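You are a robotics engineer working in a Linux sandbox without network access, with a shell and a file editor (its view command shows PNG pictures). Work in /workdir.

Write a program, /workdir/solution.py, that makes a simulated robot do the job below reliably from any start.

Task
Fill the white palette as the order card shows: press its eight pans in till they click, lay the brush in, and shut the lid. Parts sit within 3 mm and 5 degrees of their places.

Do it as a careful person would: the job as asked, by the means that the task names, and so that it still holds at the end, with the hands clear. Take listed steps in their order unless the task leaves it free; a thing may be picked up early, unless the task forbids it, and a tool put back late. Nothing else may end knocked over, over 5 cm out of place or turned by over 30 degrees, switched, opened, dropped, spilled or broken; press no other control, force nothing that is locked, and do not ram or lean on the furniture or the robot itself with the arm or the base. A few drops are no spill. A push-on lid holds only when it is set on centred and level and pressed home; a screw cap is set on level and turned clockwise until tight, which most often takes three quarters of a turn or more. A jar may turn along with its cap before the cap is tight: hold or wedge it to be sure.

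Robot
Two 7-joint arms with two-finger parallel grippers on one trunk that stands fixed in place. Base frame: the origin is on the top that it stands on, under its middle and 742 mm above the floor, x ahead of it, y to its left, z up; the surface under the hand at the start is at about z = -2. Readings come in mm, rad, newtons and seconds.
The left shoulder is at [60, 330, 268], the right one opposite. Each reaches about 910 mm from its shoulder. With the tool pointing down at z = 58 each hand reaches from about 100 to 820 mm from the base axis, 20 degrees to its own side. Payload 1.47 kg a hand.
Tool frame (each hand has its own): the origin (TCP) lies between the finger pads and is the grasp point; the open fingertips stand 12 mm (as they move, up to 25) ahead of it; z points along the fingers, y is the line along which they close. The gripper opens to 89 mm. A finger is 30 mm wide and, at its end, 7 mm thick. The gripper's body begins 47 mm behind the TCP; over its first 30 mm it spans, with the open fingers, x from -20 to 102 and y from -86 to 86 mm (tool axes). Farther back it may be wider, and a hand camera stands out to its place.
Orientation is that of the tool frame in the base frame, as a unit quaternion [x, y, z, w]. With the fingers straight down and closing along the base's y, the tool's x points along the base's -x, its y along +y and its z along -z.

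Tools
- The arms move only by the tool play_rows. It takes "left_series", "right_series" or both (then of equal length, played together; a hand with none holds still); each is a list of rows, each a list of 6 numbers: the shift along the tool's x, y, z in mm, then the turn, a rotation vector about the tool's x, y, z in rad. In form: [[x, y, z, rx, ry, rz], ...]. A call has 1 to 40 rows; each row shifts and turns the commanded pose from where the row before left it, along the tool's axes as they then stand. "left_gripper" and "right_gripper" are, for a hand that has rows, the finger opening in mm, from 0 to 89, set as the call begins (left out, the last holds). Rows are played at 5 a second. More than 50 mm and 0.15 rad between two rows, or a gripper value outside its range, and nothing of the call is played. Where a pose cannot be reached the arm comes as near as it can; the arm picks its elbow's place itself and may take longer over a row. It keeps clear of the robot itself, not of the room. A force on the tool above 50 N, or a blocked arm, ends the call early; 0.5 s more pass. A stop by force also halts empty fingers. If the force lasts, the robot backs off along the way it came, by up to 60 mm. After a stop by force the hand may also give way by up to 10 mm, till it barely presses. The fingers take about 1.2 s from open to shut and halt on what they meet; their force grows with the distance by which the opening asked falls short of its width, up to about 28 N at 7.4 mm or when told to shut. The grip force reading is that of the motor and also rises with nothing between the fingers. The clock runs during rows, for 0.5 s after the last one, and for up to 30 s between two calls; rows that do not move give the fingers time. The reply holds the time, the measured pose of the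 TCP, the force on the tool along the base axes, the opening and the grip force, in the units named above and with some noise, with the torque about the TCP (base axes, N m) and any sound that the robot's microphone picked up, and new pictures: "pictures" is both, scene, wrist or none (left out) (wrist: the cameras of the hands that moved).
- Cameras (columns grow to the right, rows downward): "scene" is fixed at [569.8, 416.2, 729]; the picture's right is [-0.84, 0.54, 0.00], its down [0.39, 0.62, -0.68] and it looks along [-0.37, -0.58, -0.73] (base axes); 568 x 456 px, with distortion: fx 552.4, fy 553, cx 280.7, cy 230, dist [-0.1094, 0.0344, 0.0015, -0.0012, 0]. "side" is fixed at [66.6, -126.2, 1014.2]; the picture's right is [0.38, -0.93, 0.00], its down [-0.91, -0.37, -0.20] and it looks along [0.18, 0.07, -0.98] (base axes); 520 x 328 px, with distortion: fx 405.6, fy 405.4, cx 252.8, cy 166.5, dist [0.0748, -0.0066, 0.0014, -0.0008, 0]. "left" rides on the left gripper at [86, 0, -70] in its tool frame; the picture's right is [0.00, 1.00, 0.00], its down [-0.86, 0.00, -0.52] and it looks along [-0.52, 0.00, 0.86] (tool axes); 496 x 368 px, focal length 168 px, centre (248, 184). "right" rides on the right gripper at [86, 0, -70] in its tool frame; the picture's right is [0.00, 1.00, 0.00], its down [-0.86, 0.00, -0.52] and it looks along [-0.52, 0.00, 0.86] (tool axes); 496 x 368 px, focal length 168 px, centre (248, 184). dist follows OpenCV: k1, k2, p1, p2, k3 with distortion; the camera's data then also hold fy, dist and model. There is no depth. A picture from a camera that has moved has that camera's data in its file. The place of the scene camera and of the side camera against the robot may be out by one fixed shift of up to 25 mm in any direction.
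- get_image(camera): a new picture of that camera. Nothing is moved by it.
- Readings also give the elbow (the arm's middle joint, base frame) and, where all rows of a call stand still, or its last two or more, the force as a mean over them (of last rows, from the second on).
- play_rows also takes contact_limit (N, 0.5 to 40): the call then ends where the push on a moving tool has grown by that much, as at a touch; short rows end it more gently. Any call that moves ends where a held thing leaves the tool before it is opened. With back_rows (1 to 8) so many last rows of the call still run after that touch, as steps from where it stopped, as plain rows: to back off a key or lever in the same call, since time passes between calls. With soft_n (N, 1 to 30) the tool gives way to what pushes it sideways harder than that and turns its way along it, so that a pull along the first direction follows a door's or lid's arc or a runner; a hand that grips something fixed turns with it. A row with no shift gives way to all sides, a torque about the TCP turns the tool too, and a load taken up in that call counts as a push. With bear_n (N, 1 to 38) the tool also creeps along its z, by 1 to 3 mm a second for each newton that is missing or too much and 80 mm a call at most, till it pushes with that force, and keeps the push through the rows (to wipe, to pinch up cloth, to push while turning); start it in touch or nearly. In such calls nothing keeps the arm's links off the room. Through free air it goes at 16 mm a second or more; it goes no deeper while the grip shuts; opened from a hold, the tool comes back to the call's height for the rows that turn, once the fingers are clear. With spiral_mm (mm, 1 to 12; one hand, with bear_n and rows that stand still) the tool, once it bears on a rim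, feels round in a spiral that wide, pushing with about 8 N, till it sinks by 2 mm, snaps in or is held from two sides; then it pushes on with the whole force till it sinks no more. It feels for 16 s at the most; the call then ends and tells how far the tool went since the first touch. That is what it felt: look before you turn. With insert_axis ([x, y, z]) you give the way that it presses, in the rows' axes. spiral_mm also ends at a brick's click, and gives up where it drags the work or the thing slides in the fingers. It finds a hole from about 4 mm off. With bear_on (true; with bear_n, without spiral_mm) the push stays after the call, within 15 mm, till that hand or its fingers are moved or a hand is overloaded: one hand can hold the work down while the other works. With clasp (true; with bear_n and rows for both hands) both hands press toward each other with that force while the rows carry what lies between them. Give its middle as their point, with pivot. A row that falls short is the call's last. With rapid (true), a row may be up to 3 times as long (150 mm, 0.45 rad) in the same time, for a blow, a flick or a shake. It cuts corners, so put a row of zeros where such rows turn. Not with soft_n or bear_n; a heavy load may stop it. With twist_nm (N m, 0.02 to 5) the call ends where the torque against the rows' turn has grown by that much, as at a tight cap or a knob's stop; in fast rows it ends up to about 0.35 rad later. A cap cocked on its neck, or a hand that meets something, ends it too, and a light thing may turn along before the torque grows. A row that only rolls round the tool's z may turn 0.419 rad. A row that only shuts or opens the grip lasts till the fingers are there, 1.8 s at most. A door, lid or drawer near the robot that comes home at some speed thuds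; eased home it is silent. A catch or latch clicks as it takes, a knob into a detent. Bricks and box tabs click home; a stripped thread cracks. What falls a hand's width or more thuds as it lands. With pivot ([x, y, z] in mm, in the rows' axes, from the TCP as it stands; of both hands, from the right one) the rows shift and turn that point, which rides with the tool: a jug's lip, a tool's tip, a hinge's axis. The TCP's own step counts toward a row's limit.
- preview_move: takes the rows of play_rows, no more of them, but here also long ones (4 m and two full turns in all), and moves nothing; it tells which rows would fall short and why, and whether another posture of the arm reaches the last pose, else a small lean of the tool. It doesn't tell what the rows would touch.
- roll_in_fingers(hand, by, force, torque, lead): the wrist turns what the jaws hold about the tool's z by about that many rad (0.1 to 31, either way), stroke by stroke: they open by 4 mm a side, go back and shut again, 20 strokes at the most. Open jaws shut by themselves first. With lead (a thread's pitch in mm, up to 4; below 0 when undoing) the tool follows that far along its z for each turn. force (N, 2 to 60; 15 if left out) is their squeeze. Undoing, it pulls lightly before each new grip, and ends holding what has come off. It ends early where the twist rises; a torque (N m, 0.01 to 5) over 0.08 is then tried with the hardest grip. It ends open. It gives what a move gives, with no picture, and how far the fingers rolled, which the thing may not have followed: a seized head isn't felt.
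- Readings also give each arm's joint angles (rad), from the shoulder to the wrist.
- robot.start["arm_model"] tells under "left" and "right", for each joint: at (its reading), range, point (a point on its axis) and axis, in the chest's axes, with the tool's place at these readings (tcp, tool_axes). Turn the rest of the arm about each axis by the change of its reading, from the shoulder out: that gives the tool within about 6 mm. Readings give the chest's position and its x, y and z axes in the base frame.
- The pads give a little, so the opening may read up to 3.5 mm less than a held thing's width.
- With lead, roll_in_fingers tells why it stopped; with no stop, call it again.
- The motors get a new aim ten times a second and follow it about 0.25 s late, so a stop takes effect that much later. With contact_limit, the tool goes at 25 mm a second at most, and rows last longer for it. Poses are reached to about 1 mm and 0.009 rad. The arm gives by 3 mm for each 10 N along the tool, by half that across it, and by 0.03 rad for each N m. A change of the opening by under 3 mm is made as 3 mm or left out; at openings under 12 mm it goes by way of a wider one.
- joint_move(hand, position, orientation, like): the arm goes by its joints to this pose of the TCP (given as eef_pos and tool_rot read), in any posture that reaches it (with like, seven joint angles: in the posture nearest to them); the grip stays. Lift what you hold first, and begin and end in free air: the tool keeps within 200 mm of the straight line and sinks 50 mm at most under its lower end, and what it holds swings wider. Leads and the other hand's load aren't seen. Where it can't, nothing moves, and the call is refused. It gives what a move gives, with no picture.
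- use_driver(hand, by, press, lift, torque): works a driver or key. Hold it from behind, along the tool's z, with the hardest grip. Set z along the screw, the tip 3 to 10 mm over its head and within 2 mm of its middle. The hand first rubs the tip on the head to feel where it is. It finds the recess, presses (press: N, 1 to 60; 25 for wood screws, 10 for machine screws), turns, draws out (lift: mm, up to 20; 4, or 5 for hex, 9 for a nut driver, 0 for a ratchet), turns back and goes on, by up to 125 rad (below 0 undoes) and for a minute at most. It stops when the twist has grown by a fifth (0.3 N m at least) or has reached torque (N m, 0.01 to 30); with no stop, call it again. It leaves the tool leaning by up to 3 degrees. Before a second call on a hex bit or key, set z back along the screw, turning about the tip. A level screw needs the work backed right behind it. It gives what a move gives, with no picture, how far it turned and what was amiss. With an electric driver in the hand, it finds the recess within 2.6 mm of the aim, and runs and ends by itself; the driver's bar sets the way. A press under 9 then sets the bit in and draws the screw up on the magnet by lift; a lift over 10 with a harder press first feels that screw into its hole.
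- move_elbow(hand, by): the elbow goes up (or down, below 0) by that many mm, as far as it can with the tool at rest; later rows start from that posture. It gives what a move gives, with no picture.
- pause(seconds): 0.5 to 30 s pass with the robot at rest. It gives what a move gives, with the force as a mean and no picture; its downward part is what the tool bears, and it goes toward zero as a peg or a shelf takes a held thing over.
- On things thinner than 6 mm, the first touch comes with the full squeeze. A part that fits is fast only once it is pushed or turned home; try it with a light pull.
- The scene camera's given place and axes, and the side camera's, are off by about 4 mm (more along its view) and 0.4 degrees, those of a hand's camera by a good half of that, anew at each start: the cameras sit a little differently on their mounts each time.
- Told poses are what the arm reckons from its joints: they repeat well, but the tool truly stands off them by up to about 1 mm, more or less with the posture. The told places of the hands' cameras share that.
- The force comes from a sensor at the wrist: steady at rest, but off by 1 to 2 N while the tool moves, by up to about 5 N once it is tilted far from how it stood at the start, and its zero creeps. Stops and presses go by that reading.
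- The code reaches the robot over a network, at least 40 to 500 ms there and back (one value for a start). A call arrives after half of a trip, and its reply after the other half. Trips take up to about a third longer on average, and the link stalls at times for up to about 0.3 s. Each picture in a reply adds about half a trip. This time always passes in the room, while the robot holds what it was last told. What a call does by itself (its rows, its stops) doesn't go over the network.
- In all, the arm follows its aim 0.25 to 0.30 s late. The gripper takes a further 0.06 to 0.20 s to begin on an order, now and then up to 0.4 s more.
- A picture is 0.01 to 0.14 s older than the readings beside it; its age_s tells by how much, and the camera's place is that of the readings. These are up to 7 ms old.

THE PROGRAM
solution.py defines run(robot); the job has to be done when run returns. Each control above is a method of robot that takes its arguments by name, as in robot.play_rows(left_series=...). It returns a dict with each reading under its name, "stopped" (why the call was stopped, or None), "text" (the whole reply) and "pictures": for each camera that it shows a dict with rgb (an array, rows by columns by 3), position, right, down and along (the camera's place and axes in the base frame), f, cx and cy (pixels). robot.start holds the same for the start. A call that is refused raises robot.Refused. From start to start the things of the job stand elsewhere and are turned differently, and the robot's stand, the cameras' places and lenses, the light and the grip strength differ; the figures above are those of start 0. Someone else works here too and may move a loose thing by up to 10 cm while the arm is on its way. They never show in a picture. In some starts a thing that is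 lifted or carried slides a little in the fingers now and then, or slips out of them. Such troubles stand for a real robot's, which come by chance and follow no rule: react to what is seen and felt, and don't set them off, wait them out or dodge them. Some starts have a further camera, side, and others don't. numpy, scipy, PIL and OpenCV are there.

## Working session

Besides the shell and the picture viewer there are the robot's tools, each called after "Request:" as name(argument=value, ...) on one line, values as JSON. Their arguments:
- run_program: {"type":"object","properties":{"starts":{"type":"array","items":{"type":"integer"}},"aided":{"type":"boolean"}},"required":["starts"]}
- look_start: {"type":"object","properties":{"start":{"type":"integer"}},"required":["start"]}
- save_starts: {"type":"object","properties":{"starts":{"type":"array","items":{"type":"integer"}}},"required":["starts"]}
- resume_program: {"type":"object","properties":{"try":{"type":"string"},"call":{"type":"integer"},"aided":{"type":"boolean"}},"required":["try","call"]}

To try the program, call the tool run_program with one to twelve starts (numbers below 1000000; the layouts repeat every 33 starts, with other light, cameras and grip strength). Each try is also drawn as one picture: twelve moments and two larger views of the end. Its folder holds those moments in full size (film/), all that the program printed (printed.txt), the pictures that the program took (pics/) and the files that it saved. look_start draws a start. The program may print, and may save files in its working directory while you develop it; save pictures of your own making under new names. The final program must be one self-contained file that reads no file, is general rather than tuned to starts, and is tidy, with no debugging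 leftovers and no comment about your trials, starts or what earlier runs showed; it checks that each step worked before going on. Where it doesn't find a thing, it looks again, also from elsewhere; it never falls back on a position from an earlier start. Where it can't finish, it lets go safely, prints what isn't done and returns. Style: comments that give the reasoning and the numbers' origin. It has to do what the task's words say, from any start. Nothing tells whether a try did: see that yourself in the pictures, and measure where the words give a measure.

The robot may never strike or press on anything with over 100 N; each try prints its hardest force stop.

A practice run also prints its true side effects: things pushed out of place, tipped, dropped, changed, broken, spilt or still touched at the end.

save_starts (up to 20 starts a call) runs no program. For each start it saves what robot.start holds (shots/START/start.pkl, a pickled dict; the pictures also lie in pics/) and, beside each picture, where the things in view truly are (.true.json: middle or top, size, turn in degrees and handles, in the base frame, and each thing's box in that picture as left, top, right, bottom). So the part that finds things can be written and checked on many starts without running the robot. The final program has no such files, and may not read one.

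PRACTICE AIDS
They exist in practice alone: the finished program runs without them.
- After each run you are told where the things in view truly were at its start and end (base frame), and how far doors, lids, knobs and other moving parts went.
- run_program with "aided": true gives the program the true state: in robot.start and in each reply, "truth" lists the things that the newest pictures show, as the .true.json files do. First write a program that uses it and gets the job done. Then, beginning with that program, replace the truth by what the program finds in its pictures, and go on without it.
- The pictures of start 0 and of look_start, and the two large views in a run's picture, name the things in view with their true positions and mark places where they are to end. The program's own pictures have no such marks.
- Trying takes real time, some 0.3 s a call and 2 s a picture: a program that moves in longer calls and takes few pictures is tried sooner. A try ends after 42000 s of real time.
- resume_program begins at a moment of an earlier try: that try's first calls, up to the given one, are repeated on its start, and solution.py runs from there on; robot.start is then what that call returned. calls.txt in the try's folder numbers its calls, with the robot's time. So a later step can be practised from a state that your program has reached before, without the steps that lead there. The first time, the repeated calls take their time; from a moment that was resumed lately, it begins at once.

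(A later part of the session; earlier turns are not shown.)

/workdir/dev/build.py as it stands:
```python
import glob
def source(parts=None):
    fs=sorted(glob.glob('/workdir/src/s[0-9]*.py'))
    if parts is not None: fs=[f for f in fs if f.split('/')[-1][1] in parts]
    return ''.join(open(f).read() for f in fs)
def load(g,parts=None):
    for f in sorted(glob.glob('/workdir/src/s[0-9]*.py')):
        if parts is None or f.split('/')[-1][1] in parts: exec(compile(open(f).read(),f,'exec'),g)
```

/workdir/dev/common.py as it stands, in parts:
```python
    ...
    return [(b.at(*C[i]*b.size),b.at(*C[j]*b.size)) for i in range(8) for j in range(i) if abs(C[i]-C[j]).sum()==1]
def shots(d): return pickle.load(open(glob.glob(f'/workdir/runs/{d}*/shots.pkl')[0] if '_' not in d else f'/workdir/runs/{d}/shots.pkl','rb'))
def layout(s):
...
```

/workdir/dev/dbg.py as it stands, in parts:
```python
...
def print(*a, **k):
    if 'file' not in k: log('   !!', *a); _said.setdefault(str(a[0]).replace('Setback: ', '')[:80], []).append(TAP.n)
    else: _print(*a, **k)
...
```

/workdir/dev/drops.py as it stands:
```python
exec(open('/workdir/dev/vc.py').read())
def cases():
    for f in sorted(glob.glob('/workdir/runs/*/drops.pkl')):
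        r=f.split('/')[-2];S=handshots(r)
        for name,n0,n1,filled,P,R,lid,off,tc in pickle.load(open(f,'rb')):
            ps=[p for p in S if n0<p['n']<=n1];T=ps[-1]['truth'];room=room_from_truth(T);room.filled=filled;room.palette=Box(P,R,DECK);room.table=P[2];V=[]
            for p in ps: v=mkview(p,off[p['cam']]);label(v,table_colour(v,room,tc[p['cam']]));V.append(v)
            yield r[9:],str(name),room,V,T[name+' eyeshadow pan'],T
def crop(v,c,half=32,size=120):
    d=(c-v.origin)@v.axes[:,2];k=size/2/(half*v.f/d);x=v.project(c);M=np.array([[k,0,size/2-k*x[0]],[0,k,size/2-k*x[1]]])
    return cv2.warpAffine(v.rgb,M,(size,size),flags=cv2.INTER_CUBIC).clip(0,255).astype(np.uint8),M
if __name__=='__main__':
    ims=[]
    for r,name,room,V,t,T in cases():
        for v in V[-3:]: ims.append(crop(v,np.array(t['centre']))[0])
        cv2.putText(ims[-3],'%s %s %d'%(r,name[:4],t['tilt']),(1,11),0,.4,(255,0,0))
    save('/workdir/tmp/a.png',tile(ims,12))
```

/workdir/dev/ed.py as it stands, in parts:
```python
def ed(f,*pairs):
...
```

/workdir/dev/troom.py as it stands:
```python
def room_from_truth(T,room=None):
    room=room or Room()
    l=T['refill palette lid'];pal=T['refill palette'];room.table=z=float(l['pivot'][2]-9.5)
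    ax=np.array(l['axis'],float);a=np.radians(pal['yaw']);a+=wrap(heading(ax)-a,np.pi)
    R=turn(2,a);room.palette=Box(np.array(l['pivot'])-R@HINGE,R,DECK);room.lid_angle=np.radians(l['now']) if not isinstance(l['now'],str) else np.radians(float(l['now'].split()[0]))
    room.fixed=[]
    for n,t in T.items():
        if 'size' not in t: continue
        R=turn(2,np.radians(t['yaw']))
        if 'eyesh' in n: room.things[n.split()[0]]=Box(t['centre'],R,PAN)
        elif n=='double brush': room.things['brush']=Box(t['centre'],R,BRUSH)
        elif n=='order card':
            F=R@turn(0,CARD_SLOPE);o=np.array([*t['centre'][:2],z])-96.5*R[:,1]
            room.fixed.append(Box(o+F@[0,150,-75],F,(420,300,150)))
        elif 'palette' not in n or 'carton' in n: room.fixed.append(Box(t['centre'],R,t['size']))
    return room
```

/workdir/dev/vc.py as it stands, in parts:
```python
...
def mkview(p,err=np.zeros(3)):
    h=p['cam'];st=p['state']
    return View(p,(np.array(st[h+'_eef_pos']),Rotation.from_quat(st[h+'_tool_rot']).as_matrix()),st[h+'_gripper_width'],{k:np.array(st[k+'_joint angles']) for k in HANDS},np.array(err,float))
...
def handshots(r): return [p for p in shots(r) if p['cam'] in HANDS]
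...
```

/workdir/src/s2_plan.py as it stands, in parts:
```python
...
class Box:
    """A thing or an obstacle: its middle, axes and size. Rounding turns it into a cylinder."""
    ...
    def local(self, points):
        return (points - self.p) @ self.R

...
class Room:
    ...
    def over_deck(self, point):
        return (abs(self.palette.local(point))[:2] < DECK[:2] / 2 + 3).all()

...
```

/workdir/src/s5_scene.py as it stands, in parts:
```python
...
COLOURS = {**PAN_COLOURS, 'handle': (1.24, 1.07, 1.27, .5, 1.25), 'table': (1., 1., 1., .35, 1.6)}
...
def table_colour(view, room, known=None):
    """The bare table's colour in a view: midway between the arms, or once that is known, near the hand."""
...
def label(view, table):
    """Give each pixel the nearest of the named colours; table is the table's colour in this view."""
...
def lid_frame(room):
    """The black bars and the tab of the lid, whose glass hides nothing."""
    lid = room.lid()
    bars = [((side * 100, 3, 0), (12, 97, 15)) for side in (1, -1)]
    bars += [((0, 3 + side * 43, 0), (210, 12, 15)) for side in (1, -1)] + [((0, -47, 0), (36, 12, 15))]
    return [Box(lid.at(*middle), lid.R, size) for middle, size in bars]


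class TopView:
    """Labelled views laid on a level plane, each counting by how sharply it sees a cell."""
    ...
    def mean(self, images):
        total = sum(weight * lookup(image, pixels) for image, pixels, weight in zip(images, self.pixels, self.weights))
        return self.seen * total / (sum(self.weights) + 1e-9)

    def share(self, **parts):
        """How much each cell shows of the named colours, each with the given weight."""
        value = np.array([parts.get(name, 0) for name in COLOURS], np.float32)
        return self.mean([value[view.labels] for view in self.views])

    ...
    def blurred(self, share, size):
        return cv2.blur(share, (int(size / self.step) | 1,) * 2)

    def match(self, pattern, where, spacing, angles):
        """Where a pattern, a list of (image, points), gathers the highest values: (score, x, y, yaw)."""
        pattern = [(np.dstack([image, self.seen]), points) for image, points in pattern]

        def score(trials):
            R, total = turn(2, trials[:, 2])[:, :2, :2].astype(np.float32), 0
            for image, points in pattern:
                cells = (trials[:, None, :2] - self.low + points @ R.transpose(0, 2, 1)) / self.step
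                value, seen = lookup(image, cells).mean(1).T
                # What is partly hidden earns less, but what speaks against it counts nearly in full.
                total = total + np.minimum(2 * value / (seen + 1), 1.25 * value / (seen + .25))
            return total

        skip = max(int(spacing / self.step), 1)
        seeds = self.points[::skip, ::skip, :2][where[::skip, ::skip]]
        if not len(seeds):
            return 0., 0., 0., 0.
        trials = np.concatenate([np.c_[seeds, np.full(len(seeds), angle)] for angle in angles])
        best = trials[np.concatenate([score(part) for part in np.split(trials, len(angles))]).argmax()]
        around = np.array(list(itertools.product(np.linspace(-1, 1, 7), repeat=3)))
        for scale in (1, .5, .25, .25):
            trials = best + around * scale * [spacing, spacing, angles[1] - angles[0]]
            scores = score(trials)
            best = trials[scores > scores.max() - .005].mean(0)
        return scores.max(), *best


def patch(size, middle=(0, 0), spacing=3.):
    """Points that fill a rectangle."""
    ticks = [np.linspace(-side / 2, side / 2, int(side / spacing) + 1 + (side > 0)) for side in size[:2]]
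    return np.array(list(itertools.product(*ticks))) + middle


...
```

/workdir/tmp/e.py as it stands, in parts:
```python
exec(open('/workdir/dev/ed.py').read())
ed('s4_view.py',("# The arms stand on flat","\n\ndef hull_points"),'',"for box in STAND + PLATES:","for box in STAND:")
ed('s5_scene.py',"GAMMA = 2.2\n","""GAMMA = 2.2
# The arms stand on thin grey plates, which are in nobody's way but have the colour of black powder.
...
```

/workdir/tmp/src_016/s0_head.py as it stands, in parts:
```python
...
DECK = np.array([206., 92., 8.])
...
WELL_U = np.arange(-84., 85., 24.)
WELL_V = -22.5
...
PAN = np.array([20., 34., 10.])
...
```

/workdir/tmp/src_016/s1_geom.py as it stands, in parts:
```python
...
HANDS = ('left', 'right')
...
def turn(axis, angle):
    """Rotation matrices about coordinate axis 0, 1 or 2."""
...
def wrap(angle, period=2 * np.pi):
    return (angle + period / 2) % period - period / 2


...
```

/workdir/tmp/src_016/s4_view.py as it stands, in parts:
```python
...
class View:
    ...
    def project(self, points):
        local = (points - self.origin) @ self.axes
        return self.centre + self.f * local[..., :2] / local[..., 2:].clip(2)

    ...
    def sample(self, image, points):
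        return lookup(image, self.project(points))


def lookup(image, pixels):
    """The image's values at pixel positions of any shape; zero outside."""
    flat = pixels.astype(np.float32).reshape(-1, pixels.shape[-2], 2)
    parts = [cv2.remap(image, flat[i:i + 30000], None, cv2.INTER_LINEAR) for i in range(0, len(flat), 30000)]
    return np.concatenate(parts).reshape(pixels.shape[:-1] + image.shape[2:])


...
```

```bash
cd /workdir && python dev/drops.py && cat dev/vc.py && cat dev/common.py | head -40 && cat dev/slips.py && python - <<'E'
exec(open('/workdir/dev/drops.py').read().split("if __name__")[0])
for i,(r,name,room,V,t,T) in enumerate(cases()):
    print(i,r,name,len(V),t['tilt'],np.round(np.array(t['foot_top_z'])-room.table,0),room.palette.local(np.array(t['centre'])).round(),sorted(room.filled),[int(np.degrees(np.arccos((v.origin-t['centre'])[2]/np.linalg.norm(v.origin-t['centre'])))) for v in V])
print(t)
E
```

```text
import sys; sys.path.insert(0,"/workdir/dev")
from common import *
import build,time,os; build.load(globals(),os.environ.get('PARTS','0123456')); exec(open('/workdir/dev/troom.py').read())
np.set_printoptions(precision=2,suppress=True,linewidth=200)
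def mkview(p,err=np.zeros(3)):
    h=p['cam'];st=p['state']
    return View(p,(np.array(st[h+'_eef_pos']),Rotation.from_quat(st[h+'_tool_rot']).as_matrix()),st[h+'_gripper_width'],{k:np.array(st[k+'_joint angles']) for k in HANDS},np.array(err,float))
def startshots(s):
    d=start(s);T=truth(s)
    return [dict(d['pictures'][h],cam=h,state=d,truth=T,n=0) for h in HANDS]
SURV=sorted(x.split('/')[-1] for x in glob.glob('/workdir/runs/009_*')+glob.glob('/workdir/runs/010_*'))
def handshots(r): return [p for p in shots(r) if p['cam'] in HANDS]
def views(r):
    S=handshots(r);err={}
    for h in HANDS:
        E=[camera_error(mkview(p)) for p in S if p['cam']==h and p['state'][h+'_gripper_width']>40][:6];E=[e for e,s in E if s>.6]
        if E: err[h]=np.median(E,0)
    return S,[mkview(p,err[p['cam']]) for p in S]
import json,glob,pickle,numpy as np,cv2
def truth(s):
    T={}
    for f in glob.glob(f'/workdir/shots/{s}/pics/*.true.json'):
        for t in json.load(open(f))['things']: T[t['name']]=t
    return T
def start(s): return pickle.load(open(f'/workdir/shots/{s}/start.pkl','rb'))
def save(p,rgb): cv2.imwrite(p,np.ascontiguousarray(rgb[...,::-1]) if rgb.ndim==3 else rgb)
def tile(ims,n):
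    h=max(i.shape[0] for i in ims); w=max(i.shape[1] for i in ims)
    r=(len(ims)+n-1)//n
    o=np.zeros((r*h,n*w,3),np.uint8)
    for k,i in enumerate(ims):
        if i.ndim==2: i=np.dstack([i]*3)
        o[k//n*h:k//n*h+i.shape[0],k%n*w:k%n*w+i.shape[1]]=i
    return o
def proj(p,X):
    d=np.asarray(X,float)-p['position']; z=d@p['along']; x=d@p['right']/z; y=d@p['down']/z
    if 'dist' in p:
        k1,k2,p1,p2,k3=p['dist']; r=x*x+y*y; g=1+k1*r+k2*r*r
        x,y=x*g+2*p1*x*y+p2*(r+2*x*x),y*g+p1*(r+2*y*y)+2*p2*x*y
    return np.stack([p['f']*x+p['cx'],p.get('fy',p['f'])*y+p['cy']],-1)-.5
def rectify(p,o,u,v,ur,vr,k=4,grid=10):
    U,V=np.meshgrid(np.arange(ur[0],ur[1],1/k),np.arange(vr[1],vr[0],-1/k))
    px=proj(p,np.array(o)+U[...,None]*np.array(u)+V[...,None]*np.array(v)).astype(np.float32)
    im=cv2.remap(p['rgb'],px[...,0],px[...,1],cv2.INTER_CUBIC)
    if grid:
        ov=im.copy()
        for a in range(int(np.ceil(ur[0]/grid))*grid,int(ur[1]),grid):
            x=int((a-ur[0])*k); cv2.line(ov,(x,0),(x,im.shape[0]),(0,255,255),1); cv2.putText(im,str(a),(x+1,10),0,.33,(255,0,0),1);cv2.putText(ov,str(a),(x+1,10),0,.33,(255,0,0),1)
        for a in range(int(np.ceil(vr[0]/grid))*grid,int(vr[1]),grid):
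            y=int((vr[1]-a)*k); cv2.line(ov,(0,y),(im.shape[1],y),(0,255,255),1); cv2.putText(im,str(a),(0,y-1),0,.33,(255,0,0),1);cv2.putText(ov,str(a),(0,y-1),0,.33,(255,0,0),1)
        im=cv2.addWeighted(im,.7,ov,.3,0)
    return im
def fixcam(s,c='scene'):
    from scipy.optimize import least_squares
    p=start(s)['pictures'][c]
    T=[t for t in json.load(open(f'/workdir/shots/{s}/pics/000_{c}.true.json'))['things'] if 'eyesh' in t['name'] and 'box' in t]
    P=np.array([t['centre'] for t in T]);B=np.array([t['box'] for t in T]);B=(B[:,:2]+B[:,2:])/2-.5
    p['position']=p['position']-least_squares(lambda e:np.r_[(proj(p,P+e)-B).ravel(),e/30],[0,0,0],loss='soft_l1').x
exec(open('/workdir/dev/vc.py').read())
import re
for d in sorted(glob.glob('/workdir/runs/'+sys.argv[1]+'*')):
    r=d.split('/')[-1];L=open(d+'/log.txt').read().split('\n');S=shots(r);name=None;picks=0
    for l in L:
        m=re.match(r'   # plan (\w+)',l)
        if m: name=m[1]
        m=re.match(r'(\d+) ([\d.]+) (\S+) [lr] (\[[^\]]*\])',l)
        if not m: continue
        if m[3].endswith('pick/set_opening'): t0=float(m[2]);p0=np.array(eval(m[4]));picks+=1
        if 'left the tool' in l:
            n=int(m[1]);k=name+' eyeshadow pan' if name!='brush' else 'double brush';p=np.array(eval(m[4]))
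            s=next((x for x in S if x['n']>n and k in x['seen']),None);t=s and s['truth'][k]
            print(r,n,name,'pick',picks,m[3][-22:],'dt %.1f'%(float(m[2])-t0),'moved',(p-p0).round(),'lands',t and ((t['centre']-p)[:2].round(),t['centre'][2],t.get('tilt'),t['size'],'pal',room_from_truth(s['truth']).palette.local(np.array(t['centre'])).round()))
    print(r,'picks',picks)
0 15 blue 4 180 [ 1. 11.] [208.  -2.   6.] [5, 6, 7] [7, 12, 12, 18]
1 15 gold 4 0 [ 1. 11.] [   9. -100.    6.] [5, 6, 7] [22, 11, 8, 11]
2 15 white 4 90 [ 1. 21.] [  25. -168.   11.] [5, 6, 7] [17, 17, 14, 15]
3 15 pink 4 180 [10. 20.] [-69.  -4.  15.] [5, 6, 7] [21, 9, 27, 11]
4 15 teal 4 19 [ 4. 25.] [-3. 41. 15.] [5, 6, 7] [19, 22, 13, 17]
5 15 orange 4 8 [ 8. 23.] [-35.  -4.  15.] [5, 6, 7] [8, 8, 9, 7]
6 15 green 4 170 [10. 23.] [78. 43. 17.] [5, 6, 7] [3, 15, 10, 17]
7 25 green 4 180 [ 0. 10.] [ -9. 320.   5.] [4, 5, 6] [7, 12, 12, 17]
8 25 gold 4 0 [ 0. 10.] [116. 227.   5.] [4, 5, 6] [14, 11, 16, 11]
9 25 blue 4 90 [ 0. 20.] [-49. 182.  10.] [4, 5, 6] [16, 16, 15, 25]
10 25 pink 4 180 [ 9. 19.] [80.  4. 14.] [4, 5, 6] [18, 9, 17, 14]
11 25 white 4 164 [ 4. 22.] [-45.   6.  13.] [4, 5, 6] [17, 20, 10, 16]
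12 25 black 4 23 [ 4. 27.] [-19.  29.  15.] [4, 5, 6] [15, 13, 14, 17]
13 26 gold 4 90 [-1. 33.] [-138. -193.   16.] [4, 5, 6] [31, 10, 10, 16]
14 26 blue 4 90 [-1. 19.] [   2. -165.    9.] [4, 5, 6] [23, 8, 7, 8]
15 26 orange 4 180 [ 8. 18.] [-101.   23.   13.] [4, 5, 6] [15, 15, 14, 14]
16 26 pink 4 0 [ 8. 18.] [-66.  10.  13.] [4, 5, 6] [5, 8, 16, 9]
17 26 black 4 180 [ 8. 18.] [82. 17. 13.] [4, 5, 6] [25, 18, 8, 15]
18 26 green 4 180 [-1.  9.] [  81. -123.    4.] [4, 5, 6] [32, 14, 19, 4]
19 8 green 4 90 [-1. 19.] [-391.  221.    9.] [0, 1, 2] [16, 12, 18, 19]
20 8 teal 4 0 [-1.  9.] [-171.   75.    4.] [0, 1, 2] [8, 13, 10, 9]
21 8 purple 4 142 [ 3. 25.] [36. 29. 14.] [0, 1, 2] [16, 19, 14, 11]
22 8 orange 4 160 [-1. 20.] [ -6. -55.  10.] [0, 1, 2] [16, 17, 10, 14]
23 8 black 4 14 [ 8. 26.] [-79.  -1.  17.] [0, 1, 2] [19, 10, 22, 14]
24 8 brown 4 0 [ 8. 18.] [ 81. -15.  13.] [0, 1, 2] [9, 15, 11, 15]
{'name': 'brown eyeshadow pan', 'centre': [356.0, 354.0, 12.0], 'size': [20.0, 34.0, 10.0], 'yaw': -17.0, 'tilt': 0, 'foot_top_z': [7.0, 17.0]}
```

View /workdir/tmp/a.png

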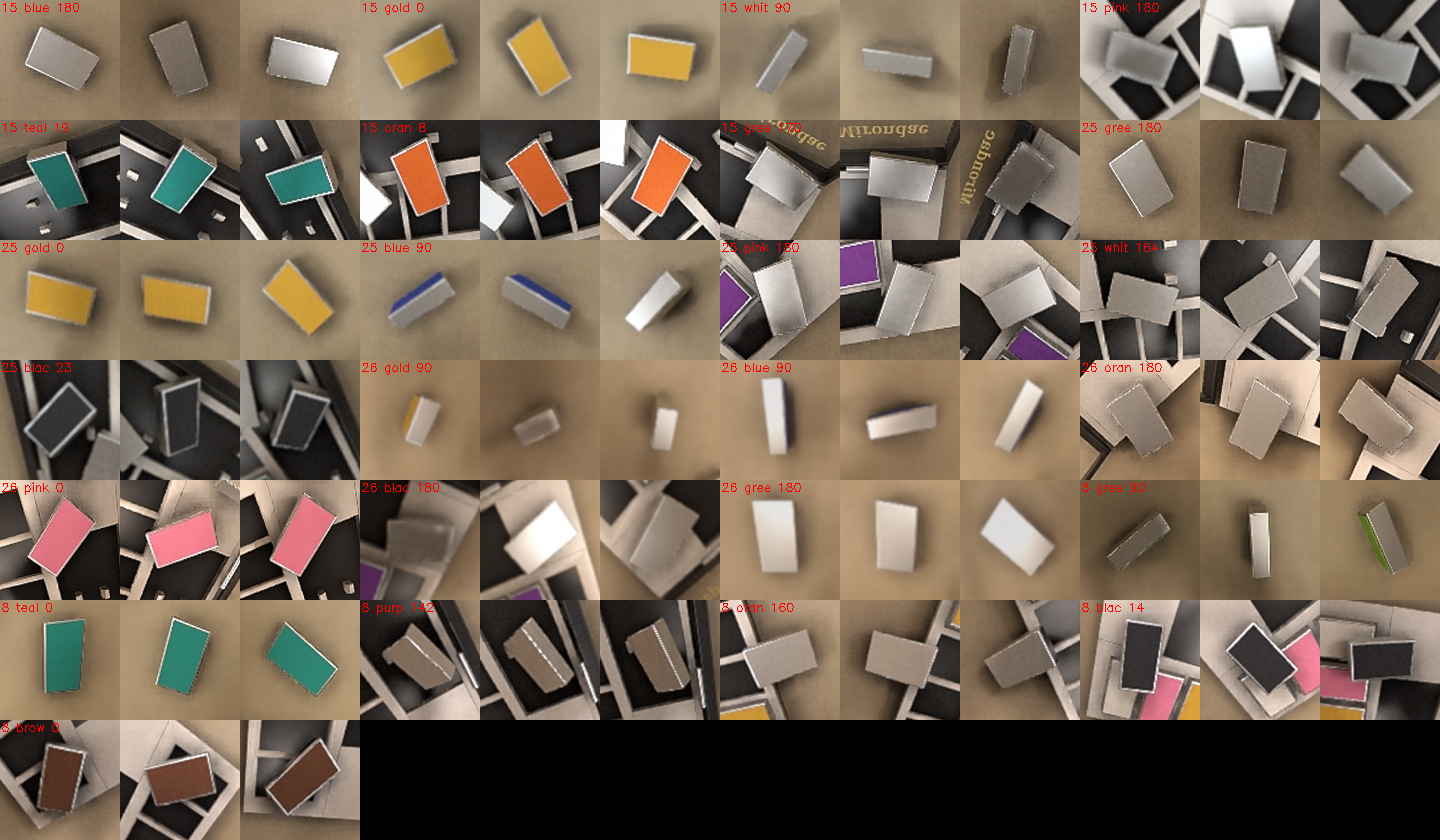

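```bash
cd /workdir && cp -r src tmp/src_024 && cat dev/ed.py dev/troom.py && python - <<'E'
exec(open('/workdir/dev/ed.py').read())
ed('s5_scene.py',
('    def match(self, pattern','        skip = max(int(spacing'),
'''    def gather(self, image, points, trials):
        """The means of an image's channels over the points, set at each trial's (x, y, yaw)."""
        R = turn(2, trials[:, 2])[:, :2, :2].astype(np.float32)
        return lookup(image, (trials[:, None, :2] - self.low + points @ R.transpose(0, 2, 1)) / self.step).mean(1).T

    def match(self, pattern, where, spacing, angles):
        """Where a pattern, a list of (image, points), gathers the highest values: (score, x, y, yaw)."""
        pattern = [(np.dstack([image, self.seen]), points) for image, points in pattern]

        def score(trials):
            # What is partly hidden earns less, but what speaks against it counts nearly in full.
            return sum(np.minimum(2 * value / (seen + 1), 1.25 * value / (seen + .25))
                       for value, seen in (self.gather(image, points, trials) for image, points in pattern))

        return self.search(score, where, spacing, angles)

    def search(self, score, where, spacing, angles):
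''')
E
sed -n '/def gather/,/^def patch/p' src/s5_scene.py
```

```text
def ed(f,*pairs):
    p='/workdir/src/'+f if not f.startswith('/') else f;s=open(p).read()
    for a,b in zip(pairs[::2],pairs[1::2]):
        if isinstance(a,tuple):
            assert s.count(a[0])==1,(f,a[0],s.count(a[0]));i=s.index(a[0]);j=s.index(a[1],i+1) if a[1] else len(s);s=s[:i]+b+s[j:]
        else:
            assert s.count(a)==1,(f,a,s.count(a));s=s.replace(a,b)
    open(p,'w').write(s)
def room_from_truth(T,room=None):
    room=room or Room()
    l=T['refill palette lid'];pal=T['refill palette'];room.table=z=float(l['pivot'][2]-9.5)
    ax=np.array(l['axis'],float);a=np.radians(pal['yaw']);a+=wrap(heading(ax)-a,np.pi)
    R=turn(2,a);room.palette=Box(np.array(l['pivot'])-R@HINGE,R,DECK);room.lid_angle=np.radians(l['now']) if not isinstance(l['now'],str) else np.radians(float(l['now'].split()[0]))
    room.fixed=[]
    for n,t in T.items():
        if 'size' not in t: continue
        R=turn(2,np.radians(t['yaw']))
        if 'eyesh' in n: room.things[n.split()[0]]=Box(t['centre'],R,PAN)
        elif n=='double brush': room.things['brush']=Box(t['centre'],R,BRUSH)
        elif n=='order card':
            F=R@turn(0,CARD_SLOPE);o=np.array([*t['centre'][:2],z])-96.5*R[:,1]
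            room.fixed.append(Box(o+F@[0,150,-75],F,(420,300,150)))
        elif 'palette' not in n or 'carton' in n: room.fixed.append(Box(t['centre'],R,t['size']))
    return room
    def gather(self, image, points, trials):
        """The means of an image's channels over the points, set at each trial's (x, y, yaw)."""
        R = turn(2, trials[:, 2])[:, :2, :2].astype(np.float32)
        return lookup(image, (trials[:, None, :2] - self.low + points @ R.transpose(0, 2, 1)) / self.step).mean(1).T

    def match(self, pattern, where, spacing, angles):
        """Where a pattern, a list of (image, points), gathers the highest values: (score, x, y, yaw)."""
        pattern = [(np.dstack([image, self.seen]), points) for image, points in pattern]

        def score(trials):
            # What is partly hidden earns less, but what speaks against it counts nearly in full.
            return sum(np.minimum(2 * value / (seen + 1), 1.25 * value / (seen + .25))
                       for value, seen in (self.gather(image, points, trials) for image, points in pattern))

        return self.search(score, where, spacing, angles)

    def search(self, score, where, spacing, angles):
        skip = max(int(spacing / self.step), 1)
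        seeds = self.points[::skip, ::skip, :2][where[::skip, ::skip]]
        if not len(seeds):
            return 0., 0., 0., 0.
        trials = np.concatenate([np.c_[seeds, np.full(len(seeds), angle)] for angle in angles])
        best = trials[np.concatenate([score(part) for part in np.split(trials, len(angles))]).argmax()]
        around = np.array(list(itertools.product(np.linspace(-1, 1, 7), repeat=3)))
        for scale in (1, .5, .25, .25):
            trials = best + around * scale * [spacing, spacing, angles[1] - angles[0]]
            scores = score(trials)
            best = trials[scores > scores.max() - .005].mean(0)
        return scores.max(), *best


def patch(size, middle=(0, 0), spacing=3.):
```

```bash
cd /workdir && cat > tmp/stray.py <<'E'
C_=float(os.environ.get('C',.03));K_=float(os.environ.get('K',.5))
def find_face(top, size, where):
    field = count = 0
    for view, pixels, weight in zip(top.views, top.pixels, top.weights):
        dy, dx = np.gradient(cv2.GaussianBlur(lookup(view.tones, pixels), (0, 0), .7) * np.float32([1, 1, 3]), axis=(0, 1))
        slope, seen = np.sqrt((dx * dx + dy * dy).sum(2)) + 1e-6, np.float32(weight > .05)
        field += np.dstack([(dx * dx - dy * dy).sum(2), (2 * dx * dy).sum(2), slope ** 2]) * (seen / slope / (slope + C_))[..., None]
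        count += seen
    field /= count.clip(min(2,len(top.views)))[..., None]
    sides = [(sense, patch(size[:2] * along, side * size[:2] * along[::-1] / 2, 2)) for sense, along in ((1, (0, 1)), (-1, (1, 0))) for side in (1, -1)]

    def score(trials):
        way = np.stack([np.cos(2 * trials[:, 2]), np.sin(2 * trials[:, 2])])
        edges = np.array([sense * (top.gather(field, points, trials)[:2] * way).sum(0) for sense, points in sides])
        return (edges.mean(0) + edges.min(0)) / 2 - K_ * top.gather(field, patch(size - 9), trials)[2]
    return top.search(score, where & (top.blurred(field[..., 2], 30) > .2), 2, np.radians(np.arange(0, 180, 10)))

def find_stray(views, room, middle, half, hidden):
    found = []
    for size, ground in itertools.product((PAN, PAN[[2, 1, 0]], PAN[[2, 0, 1]]), (0, 4, 9, 14)):
        top = TopView(views, room.table + ground + size[2], middle - half, middle + half, 1., hidden)
        beside = (abs(room.palette.local(top.points))[..., :2] - DECK[:2] / 2).max(2)
        score, x, y, yaw = find_face(top, size, beside < 15 if ground else beside > 3)
        found.append((score, Box((x, y, top.z - size[2] / 2), turn(2, yaw), size)))
    return sorted(found, key=lambda pair: -pair[0])
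E
cat > tmp/t1.py <<'E'
exec(open('/workdir/dev/drops.py').read().split("if __name")[0]);exec(open('/workdir/tmp/stray.py').read())
for i,(r,name,room,V,t,T) in enumerate(cases()):
    c=np.array(t['centre'])
    hidden=[Box(b.p,b.R,b.size+6 if n=='brush' or T[n+' eyeshadow pan']['tilt']<3 else (36,36,34)) for n,b in room.things.items() if n!=name and not(n!='brush' and abs(b.p[2]-room.table-9)<1.6 and T[n+' eyeshadow pan']['tilt']<3 and room.over_deck(b.p))]+room.fixed+lid_frame(room)
    t0=time.time();F=find_stray(V[1:],room,c[:2]+[10,-20],100,hidden);s,b=F[0]
    print(i,r,name,t['tilt'],np.round(np.array(t['foot_top_z'])-room.table,0),'| %.2f'%s,b.size,(b.p-c).round(),'%.0f'%np.degrees(wrap(b.yaw-np.radians(t['yaw']),np.pi)),'| other size %.2f'%next(s for s,x in F if (x.size!=b.size).any()),'far %.2f'%next((s for s,x in F if np.linalg.norm((x.p-c)[:2])>15),0),'%.1fs'%(time.time()-t0))
E
python tmp/t1.py
```

```text
0 15 blue 180 [ 1. 11.] | 0.53 [20. 34. 10.] [-0.  0. -1.] -1 | other size 0.05 far 0.05 0.6s
1 15 gold 0 [ 1. 11.] | 0.45 [20. 34. 10.] [73. -3.  3.] -8 | other size 0.29 far 0.45 1.6s
2 15 white 90 [ 1. 21.] | 0.36 [10. 34. 20.] [ 0.  0. -1.] 1 | other size 0.09 far 0.09 0.6s
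3 15 pink 180 [10. 20.] | 0.48 [20. 34. 10.] [-16. -32.  -6.] -34 | other size 0.16 far 0.48 1.6s
4 15 teal 19 [ 4. 25.] | 0.38 [20. 34. 10.] [-58.   9.  -6.] 2 | other size 0.23 far 0.38 2.0s
5 15 orange 8 [ 8. 23.] | 0.46 [20. 34. 10.] [-17. -22.  -6.] -16 | other size 0.26 far 0.46 1.8s
6 15 green 170 [10. 23.] | 0.39 [20. 34. 10.] [-64.  19.  -8.] -82 | other size 0.14 far 0.39 1.5s
7 25 green 180 [ 0. 10.] | 0.45 [20. 34. 10.] [ 1. -1. -0.] -1 | other size 0.06 far 0.06 0.6s
8 25 gold 0 [ 0. 10.] | 0.44 [20. 34. 10.] [ 0.  0. -0.] 0 | other size 0.02 far 0.00 0.4s
9 25 blue 90 [ 0. 20.] | 0.40 [10. 34. 20.] [-0. -0. -0.] 0 | other size 0.01 far 0.01 0.5s
10 25 pink 180 [ 9. 19.] | 0.42 [20. 34. 10.] [67. 30. -5.] -65 | other size 0.21 far 0.42 2.1s
11 25 white 164 [ 4. 22.] | 0.41 [20. 34. 10.] [-59.  25.  -4.] -70 | other size 0.22 far 0.41 2.0s
12 25 black 23 [ 4. 27.] | 0.43 [20. 34. 10.] [61. 53. -6.] -41 | other size 0.17 far 0.43 2.0s
13 26 gold 90 [-1. 33.] | 0.29 [10. 20. 34.] [-0.  1.  1.] 89 | other size 0.04 far 0.04 0.4s
14 26 blue 90 [-1. 19.] | 0.37 [10. 34. 20.] [-1.  1.  1.] 2 | other size 0.28 far 0.28 0.7s
15 26 orange 180 [ 8. 18.] | 0.39 [20. 34. 10.] [ 4. 46. -4.] -80 | other size 0.29 far 0.39 1.3s
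16 26 pink 0 [ 8. 18.] | 0.56 [20. 34. 10.] [ 0. -0. -4.] 1 | other size 0.21 far 0.21 1.6s
17 26 black 180 [ 8. 18.] | 0.30 [20. 34. 10.] [-0.  0. -4.] 1 | other size 0.18 far 0.27 1.6s
18 26 green 180 [-1.  9.] | 0.57 [20. 34. 10.] [-1.  1.  1.] 1 | other size 0.24 far 0.24 1.2s
19 8 green 90 [-1. 19.] | 0.35 [10. 34. 20.] [ 1. -0.  1.] -2 | other size 0.01 far 0.01 0.6s
20 8 teal 0 [-1.  9.] | 0.52 [20. 34. 10.] [0. 1. 1.] -0 | other size 0.14 far 0.03 0.5s
21 8 purple 142 [ 3. 25.] | 0.46 [20. 34. 10.] [23. 59. -5.] 77 | other size 0.41 far 0.46 1.7s
22 8 orange 160 [-1. 20.] | 0.42 [20. 34. 10.] [ 1.  1. -5.] 1 | other size 0.16 far 0.42 1.8s
23 8 black 14 [ 8. 26.] | 0.40 [20. 34. 10.] [-1.  0. -3.] 0 | other size 0.10 far 0.32 1.5s
24 8 brown 0 [ 8. 18.] | 0.43 [20. 34. 10.] [ 0. -0. -4.] 1 | other size 0.07 far 0.07 1.6s
```

```bash
cd /workdir && cat > tmp/t2.py <<'E'
exec(open('/workdir/dev/drops.py').read().split("if __name")[0])
N=list(COLOURS)
for i,(r,name,room,V,t,T) in enumerate(cases()):
  for n in {name,'white'}:
    t=T.get(n+' eyeshadow pan')
    if not t or not (t['tilt']>150 and n==name or n=='white' and t['tilt']<3): continue
    b=Box(t['centre'],turn(2,np.radians(t['yaw'])),PAN);P=patch((12,24));P=b.p+np.c_[P,np.full(len(P),5)]@b.R.T;o=[]
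    for v in V:
        if v.sample(v.free,P).min()<1 or np.linalg.norm(v.origin-b.p)>300: continue
        px=v.project(P).round().astype(int);L=v.labels[px[:,1],px[:,0]];k=np.bincount(L).argmax();br=3*v.sample(v.tones,P)[:,2]
        o.append('%s %.1f b%.2f s%.2f'%(N[k][:4],(L==k).mean(),np.exp(br.mean()),br.std()))
    if o: print(i,r,'METAL' if t['tilt']>9 else 'powder',' | '.join(o))
E
python tmp/t2.py
```

```text
0 15 METAL whit 1.0 b1.06 s0.08 | whit 1.0 b1.19 s0.05 | whit 1.0 b0.90 s0.03 | whit 1.0 b1.49 s0.15
3 15 METAL whit 1.0 b1.38 s0.08 | whit 0.9 b0.87 s0.08 | whit 1.0 b1.54 s0.10 | whit 1.0 b1.08 s0.09
6 15 METAL whit 1.0 b1.03 s0.07 | whit 1.0 b1.41 s0.22 | whit 1.0 b1.44 s0.08 | tabl 0.9 b0.65 s0.03
7 25 METAL whit 1.0 b1.06 s0.04 | whit 1.0 b1.14 s0.07 | whit 0.8 b0.81 s0.02 | whit 1.0 b1.22 s0.08
7 25 powder whit 1.0 b1.77 s0.01 | whit 1.0 b2.09 s0.02
8 25 powder whit 1.0 b1.72 s0.01
9 25 powder whit 1.0 b1.69 s0.01 | whit 1.0 b1.75 s0.01
10 25 METAL whit 1.0 b1.36 s0.03 | whit 1.0 b1.25 s0.21 | whit 1.0 b1.21 s0.06 | whit 1.0 b1.30 s0.13
11 25 METAL whit 1.0 b1.29 s0.05 | whit 1.0 b1.02 s0.06 | whit 1.0 b1.20 s0.03 | whit 0.7 b0.99 s0.03
15 26 METAL whit 1.0 b1.20 s0.04 | whit 1.0 b1.01 s0.06 | whit 1.0 b1.11 s0.03 | whit 1.0 b0.93 s0.05
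15 26 powder whit 1.0 b1.78 s0.01
16 26 powder whit 1.0 b1.62 s0.01
17 26 METAL hand 1.0 b1.48 s0.02 | blac 1.0 b0.69 s0.03 | whit 1.0 b1.74 s0.06 | whit 1.0 b1.06 s0.06
18 26 METAL whit 1.0 b1.69 s0.00 | whit 1.0 b1.61 s0.07 | whit 1.0 b1.42 s0.07 | whit 1.0 b1.82 s0.05
22 8 METAL tabl 0.9 b1.00 s0.04 | whit 1.0 b1.20 s0.02 | tabl 1.0 b1.01 s0.02 | whit 1.0 b0.83 s0.02
22 8 powder whit 1.0 b1.39 s0.01
23 8 powder whit 0.9 b1.12 s0.30 | whit 0.8 b0.99 s0.41 | whit 0.7 b1.00 s0.50 | whit 0.7 b0.89 s0.34
```

```bash
cd /workdir && cat > tmp/t3.py <<'E'
exec(open('/workdir/dev/vc.py').read())
N=list(COLOURS)
for d in sorted(glob.glob('/workdir/runs/01[3-9]*')+glob.glob('/workdir/runs/02*')):
    r=d.split('/')[-1]
    if not os.path.exists(d+'/shots.pkl'): continue
    S=handshots(r);o=[]
    if len(S)<9: continue
    try: room=room_from_truth(S[-1]['truth'])
    except Exception: continue
    tc={h:table_colour(mkview(min([p for p in S[:8] if p['cam']==h],key=lambda p:np.hypot(*p['state'][h+'_eef_pos'][:2]))),room) for h in HANDS if any(p['cam']==h for p in S[:8])}
    for p in S:
        t=p['truth'].get('white eyeshadow pan')
        if 'white eyeshadow pan' not in p['seen'] or t['tilt']>3 or t['centre'][2]>room.table+10 or np.linalg.norm(np.array(p['position'])-t['centre'])>270 or p['cam'] not in tc: continue
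        v=mkview(p);b=Box(t['centre'],turn(2,np.radians(t['yaw'])),PAN);P=patch((9,21));P=b.p+np.c_[P,np.full(len(P),5)]@b.R.T
        if v.sample(v.free,P).min()<1: continue
        label(v,table_colour(v,room,tc[p['cam']]));br=3*v.sample(v.tones,P)[:,2]
        o.append('%.1f/%.0f'%(np.exp(br.mean()),100*br.std()))
        if len(o)>6: break
    print(r[9:],*o,end=' | ')
E
python tmp/t3.py
```

```text
35 1.7/2 1.9/3 2.0/3 1.7/9 1.7/11 1.5/2 1.3/2 | 38 1.6/1 1.2/38 1.6/0 1.7/1 1.7/1 1.6/1 | 49 1.6/1 1.6/1 1.9/0 | 53 1.6/1 1.7/2 1.5/1 1.6/3 1.7/1 | 55 1.7/1 | 61 1.7/1 1.0/16 1.1/8 1.4/1 0.9/8 1.1/8 1.4/1 | 38 1.6/1 1.6/2 1.5/2 1.3/1 1.7/0 1.2/1 1.6/0 | 40 1.6/1 0.7/5 2.1/4 2.2/1 2.3/1 2.2/1 2.2/1 | 49 1.6/1 1.7/1 1.5/1 1.6/0 1.5/0 1.4/1 1.5/0 | 53 1.5/1 1.6/2 1.7/2 1.6/2 0.7/49 1.7/1 1.7/1 | 55 1.6/4 1.6/4 0.8/15 1.3/5 1.3/18 1.4/2 1.3/1 | 61 1.7/1 0.9/12 1.1/8 0.9/47 1.3/2 1.6/2 1.4/4 | 15 1.7/1 | 25 1.6/2 1.6/2 1.6/2 1.5/1 1.5/2 1.5/2 1.8/0 | 26 1.6/1 1.8/0 1.6/1 1.2/55 | 3 1.6/4 1.7/0 | 8 1.5/2 1.7/2 0.9/22 1.2/4 0.9/35 1.1/3 1.4/1 | 18 1.6/2 1.5/4 1.4/4 | 20 1.7/2 1.5/3 1.6/2 1.1/42 1.6/1 1.7/1 1.7/2 | 5 1.5/21 1.7/1 1.8/8 1.9/1 1.9/1 1.5/6 | 7 1.1/4 1.4/1 1.6/4 1.6/2 1.6/3 1.6/6 1.9/2 | 
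```

```bash
cd /workdir && cat > tmp/stray.py <<'E'
C_=float(os.environ.get('C',.03));K_=float(os.environ.get('K',.5));M_=float(os.environ.get('M',.5))
def find_face(top, size, where, known, yaw):
    field = count = 0
    for view, pixels, weight in zip(top.views, top.pixels, top.weights):
        dy, dx = np.gradient(cv2.GaussianBlur(lookup(view.tones, pixels), (0, 0), .7) * np.float32([1, 1, 3]), axis=(0, 1))
        slope, seen = np.sqrt((dx * dx + dy * dy).sum(2)) + 1e-6, np.float32(weight > .05)
        field += np.dstack([(dx * dx - dy * dy).sum(2), (2 * dx * dy).sum(2), slope ** 2]) * (seen / slope / (slope + C_))[..., None]
        count += seen
    field /= count.clip(2)[..., None]
    sides = [(sense, patch(size[:2] * along, side * size[:2] * along[::-1] / 2, 2)) for sense, along in ((1, (0, 1)), (-1, (1, 0))) for side in (1, -1)]
    inner=np.dstack([field[...,2],known])
    def score(trials):
        way = np.stack([np.cos(2 * trials[:, 2]), np.sin(2 * trials[:, 2])])
        edges = np.array([sense * (top.gather(field, points, trials)[:2] * way).sum(0) for sense, points in sides])
        busy, old = top.gather(inner, patch(size - 9), trials)
        return (1-M_)*edges.mean(0) + M_*edges.min(0) - K_ * busy - (old > .6) * (abs(wrap(trials[:, 2] - yaw, np.pi / 2)) < .3)
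    return top.search(score, where & (top.blurred(field[..., 2], 30) > .2), 2, np.radians(np.arange(0, 180, 10)))

def find_stray(views, room, middle, half, hidden, excl=None):
    found = []
    for size, ground in itertools.product((PAN, PAN[[2, 1, 0]], PAN[[2, 0, 1]]), (0, 4, 9, 14)):
        top = TopView(views, room.table + ground + size[2], middle - half, middle + half, 1., hidden)
        u, v, _ = np.moveaxis(room.palette.local(top.points), 2, 0)
        beside = np.maximum(abs(u) - DECK[0] / 2, abs(v) - DECK[1] / 2)
        known = top.share(black=1) * (beside < 0)
        for well in room.filled: known[(abs(u - WELL_U[well]) < 13) & (abs(v - WELL_V) < 20)] = 1
        w = beside < 15 if ground else beside > 3
        if excl is not None: w &= np.linalg.norm(top.points[...,:2]-excl[:2],axis=2)>25
        score, x, y, yaw = find_face(top, size, w, known, room.palette.yaw)
        found.append((score, Box((x, y, top.z - size[2] / 2), turn(2, yaw), size)))
    return sorted(found, key=lambda pair: -pair[0])
E
cat > tmp/t1.py <<'E'
exec(open('/workdir/dev/drops.py').read().split("if __name")[0]);exec(open('/workdir/tmp/stray.py').read())
for i,(r,name,room,V,t,T) in enumerate(cases()):
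    c=np.array(t['centre'])
    if np.linalg.norm(c-room.palette.p)>175: continue
    hidden=[Box(b.p,b.R,b.size+2 if n=='brush' or T[n+' eyeshadow pan']['tilt']%180<3 else (24,36,16)) for n,b in room.things.items() if n!=name and not(n!='brush' and abs(b.p[2]-room.table-9)<1.6 and T[n+' eyeshadow pan']['tilt']<3 and room.over_deck(b.p))]+room.fixed+lid_frame(room)*int(os.environ.get('L',0))
    t0=time.time();F=find_stray(V[1:],room,c[:2]+[3,-2],45,hidden);s,b=F[0];G=find_stray(V[1:],room,c[:2],150,hidden,c)[0]
    print(i,name,t['tilt'],'| %.2f'%s,b.size[2],(b.p-c).round(),'%.0f'%np.degrees(wrap(b.yaw-np.radians(t['yaw']),np.pi)),'| os %.2f'%next(s for s,x in F if (x.size!=b.size).any()),'far %.2f'%G[0],room.palette.local(G[1].p).round(),'%.0f'%np.degrees(wrap(G[1].yaw-room.palette.yaw,np.pi)))
E
(python tmp/t1.py > tmp/o1 &  K=.7 C=.02 M=.3 python tmp/t1.py > tmp/o2; wait); cat tmp/o1; echo; cat tmp/o2
```

```text
1 gold 0 | 0.45 10.0 [ 0.  1. -1.] -2 | os 0.16 far 0.19 [ 23. -40.  26.] 1
2 white 90 | 0.36 20.0 [ 0.  0. -1.] 1 | os 0.07 far 0.26 [ 45. -58.  21.] -3
3 pink 180 | 0.40 10.0 [ 0.  0. -1.] 1 | os 0.06 far 0.22 [-83.  33.   9.] -90
4 teal 19 | 0.38 10.0 [ 1. -1. -6.] -2 | os 0.16 far 0.19 [-58. -17.   9.] -2
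5 orange 8 | 0.52 10.0 [-0.  0. -6.] -0 | os 0.26 far 0.19 [-59. -19.   9.] -0
6 green 170 | 0.29 10.0 [ 1. -1. -3.] 0 | os 0.05 far 0.20 [85. 16.  9.] 89
10 pink 180 | 0.31 10.0 [-0. -1. -0.] 0 | os 0.05 far 0.19 [84. 32.  9.] 82
11 white 164 | 0.30 10.0 [-0.  0. -4.] 2 | os 0.03 far 0.29 [29. -1. 31.] -0
12 black 23 | 0.34 10.0 [-0. -0. -6.] -3 | os 0.10 far 0.16 [78. 35.  9.] -89
14 blue 90 | 0.37 20.0 [-1.  1.  1.] 1 | os 0.02 far 0.30 [ 46. -59.  21.] -4
15 orange 180 | 0.28 10.0 [ 2. -1. -4.] -4 | os 0.12 far 0.29 [-18.  -0.  31.] 0
16 pink 0 | 0.56 10.0 [ 0. -0. -4.] 1 | os 0.18 far 0.20 [ -0. -18.  19.] 1
17 black 180 | 0.30 10.0 [-0.  0. -4.] 1 | os 0.02 far 0.09 [-33.  19.  19.] 36
18 green 180 | 0.57 10.0 [-1.  1.  1.] 1 | os 0.12 far 0.25 [-24. -31.   9.] 3
21 purple 142 | 0.41 20.0 [ 2.  1. -0.] 2 | os 0.31 far 0.24 [-44.  -4.  31.] 2
22 orange 160 | 0.42 10.0 [ 1.  1. -5.] 1 | os 0.06 far 0.11 [71. 12. 19.] 1
23 black 14 | 0.17 10.0 [-26. -20.  -8.] 87 | os 0.05 far 0.16 [-86.  31.   9.] -86
24 brown 0 | 0.43 10.0 [ 0. -0. -4.] 1 | os 0.06 far 0.15 [-10. -20.  31.] 3

1 gold 0 | 0.39 10.0 [ 0.  1. -1.] -1 | os 0.11 far 0.24 [80. 28.  9.] -88
2 white 90 | 0.33 20.0 [ 0.  0. -1.] 1 | os 0.11 far 0.27 [ 45. -58.  21.] -2
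3 pink 180 | 0.32 10.0 [-1.  1. -6.] -2 | os 0.12 far 0.29 [-83.  33.   9.] -90
4 teal 19 | 0.27 10.0 [ 1. -1. -6.] -2 | os 0.07 far 0.22 [-58. -17.   9.] -1
5 orange 8 | 0.45 10.0 [-0.  0. -6.] -0 | os 0.15 far 0.22 [-65. -11.  19.] 88
6 green 170 | 0.21 10.0 [ 1. -1. -3.] 0 | os 0.07 far 0.20 [85. 16.  9.] 89
10 pink 180 | 0.24 10.0 [-0. -1. -0.] -0 | os 0.07 far 0.16 [84. 30.  9.] 86
11 white 164 | 0.25 10.0 [-0. -0. -4.] 1 | os 0.05 far 0.26 [28. -1. 31.] -2
12 black 23 | 0.24 10.0 [-0. -0. -6.] -3 | os 0.14 far 0.20 [78. 35.  9.] -89
14 blue 90 | 0.31 20.0 [-1.  1.  1.] 1 | os 0.03 far 0.26 [ 48. -53.  17.] -3
15 orange 180 | 0.27 10.0 [ 2. -2. -4.] -0 | os 0.08 far 0.27 [-18.  -0.  31.] 0
16 pink 0 | 0.54 10.0 [ 0. -1. -4.] 1 | os 0.15 far 0.15 [-60. 126.   5.] -41
17 black 180 | 0.25 10.0 [ 0.  0. -4.] 1 | os 0.03 far 0.12 [-54.   4.   9.] -44
18 green 180 | 0.52 10.0 [-1.  1.  1.] 0 | os 0.04 far 0.24 [ 64. -50.  17.] -2
21 purple 142 | 0.37 20.0 [ 2.  1. -0.] 2 | os 0.23 far 0.24 [-44.  -4.  31.] 1
22 orange 160 | 0.38 10.0 [ 1.  1. -5.] 0 | os 0.06 far 0.13 [24. 21. 14.] 15
23 black 14 | 0.15 10.0 [-26. -20.  -8.] 86 | os 0.02 far 0.15 [-86.  31.   9.] -88
24 brown 0 | 0.35 10.0 [ 0. -0. -4.] 0 | os 0.08 far 0.16 [40. 22. 19.] 4
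```

```bash
cd /workdir && grep -h "left the tool" runs/0[0-2]*/log.txt | awk '{print $3}' | grep -v Setback | sed 's/.*\(.\{26\}\)$/\1/' | sort | uniq -c; grep -c "left the tool" runs/01[3-9]*/log.txt runs/02*/log.txt | grep -v ":0" | sed 's/runs.//; s/.log.txt//' | tr '\n' ' '; grep -h "pressed to" runs/01[5-9]*/log.txt runs/02*/log.txt | awk '{print $4, $6}' | sort | uniq -c | tr '\n' ';'
```

```text
      3 over/approach/travel/swing
      5 side/approach/travel/swing
      8 stopped
013_start38:2 013_start49:2 013_start55:2 013_start61:2 015_start38:4 015_start49:2 015_start53:2       1 11.5 snap;      1 12.5 snap;      1 12.6 snap;      1 12.8 snap;      1 12.9 snap;      2 13.0 snap;      3 13.1 snap;      4 13.2 snap;      6 13.3 snap;      9 13.4 snap;      6 13.5 snap;      3 13.6 snap;      9 13.7 snap;     16 13.8 snap;      6 13.9 snap;      9 14.0 snap;      6 14.1 snap;      6 14.2 snap;      1 14.4 snap;
```

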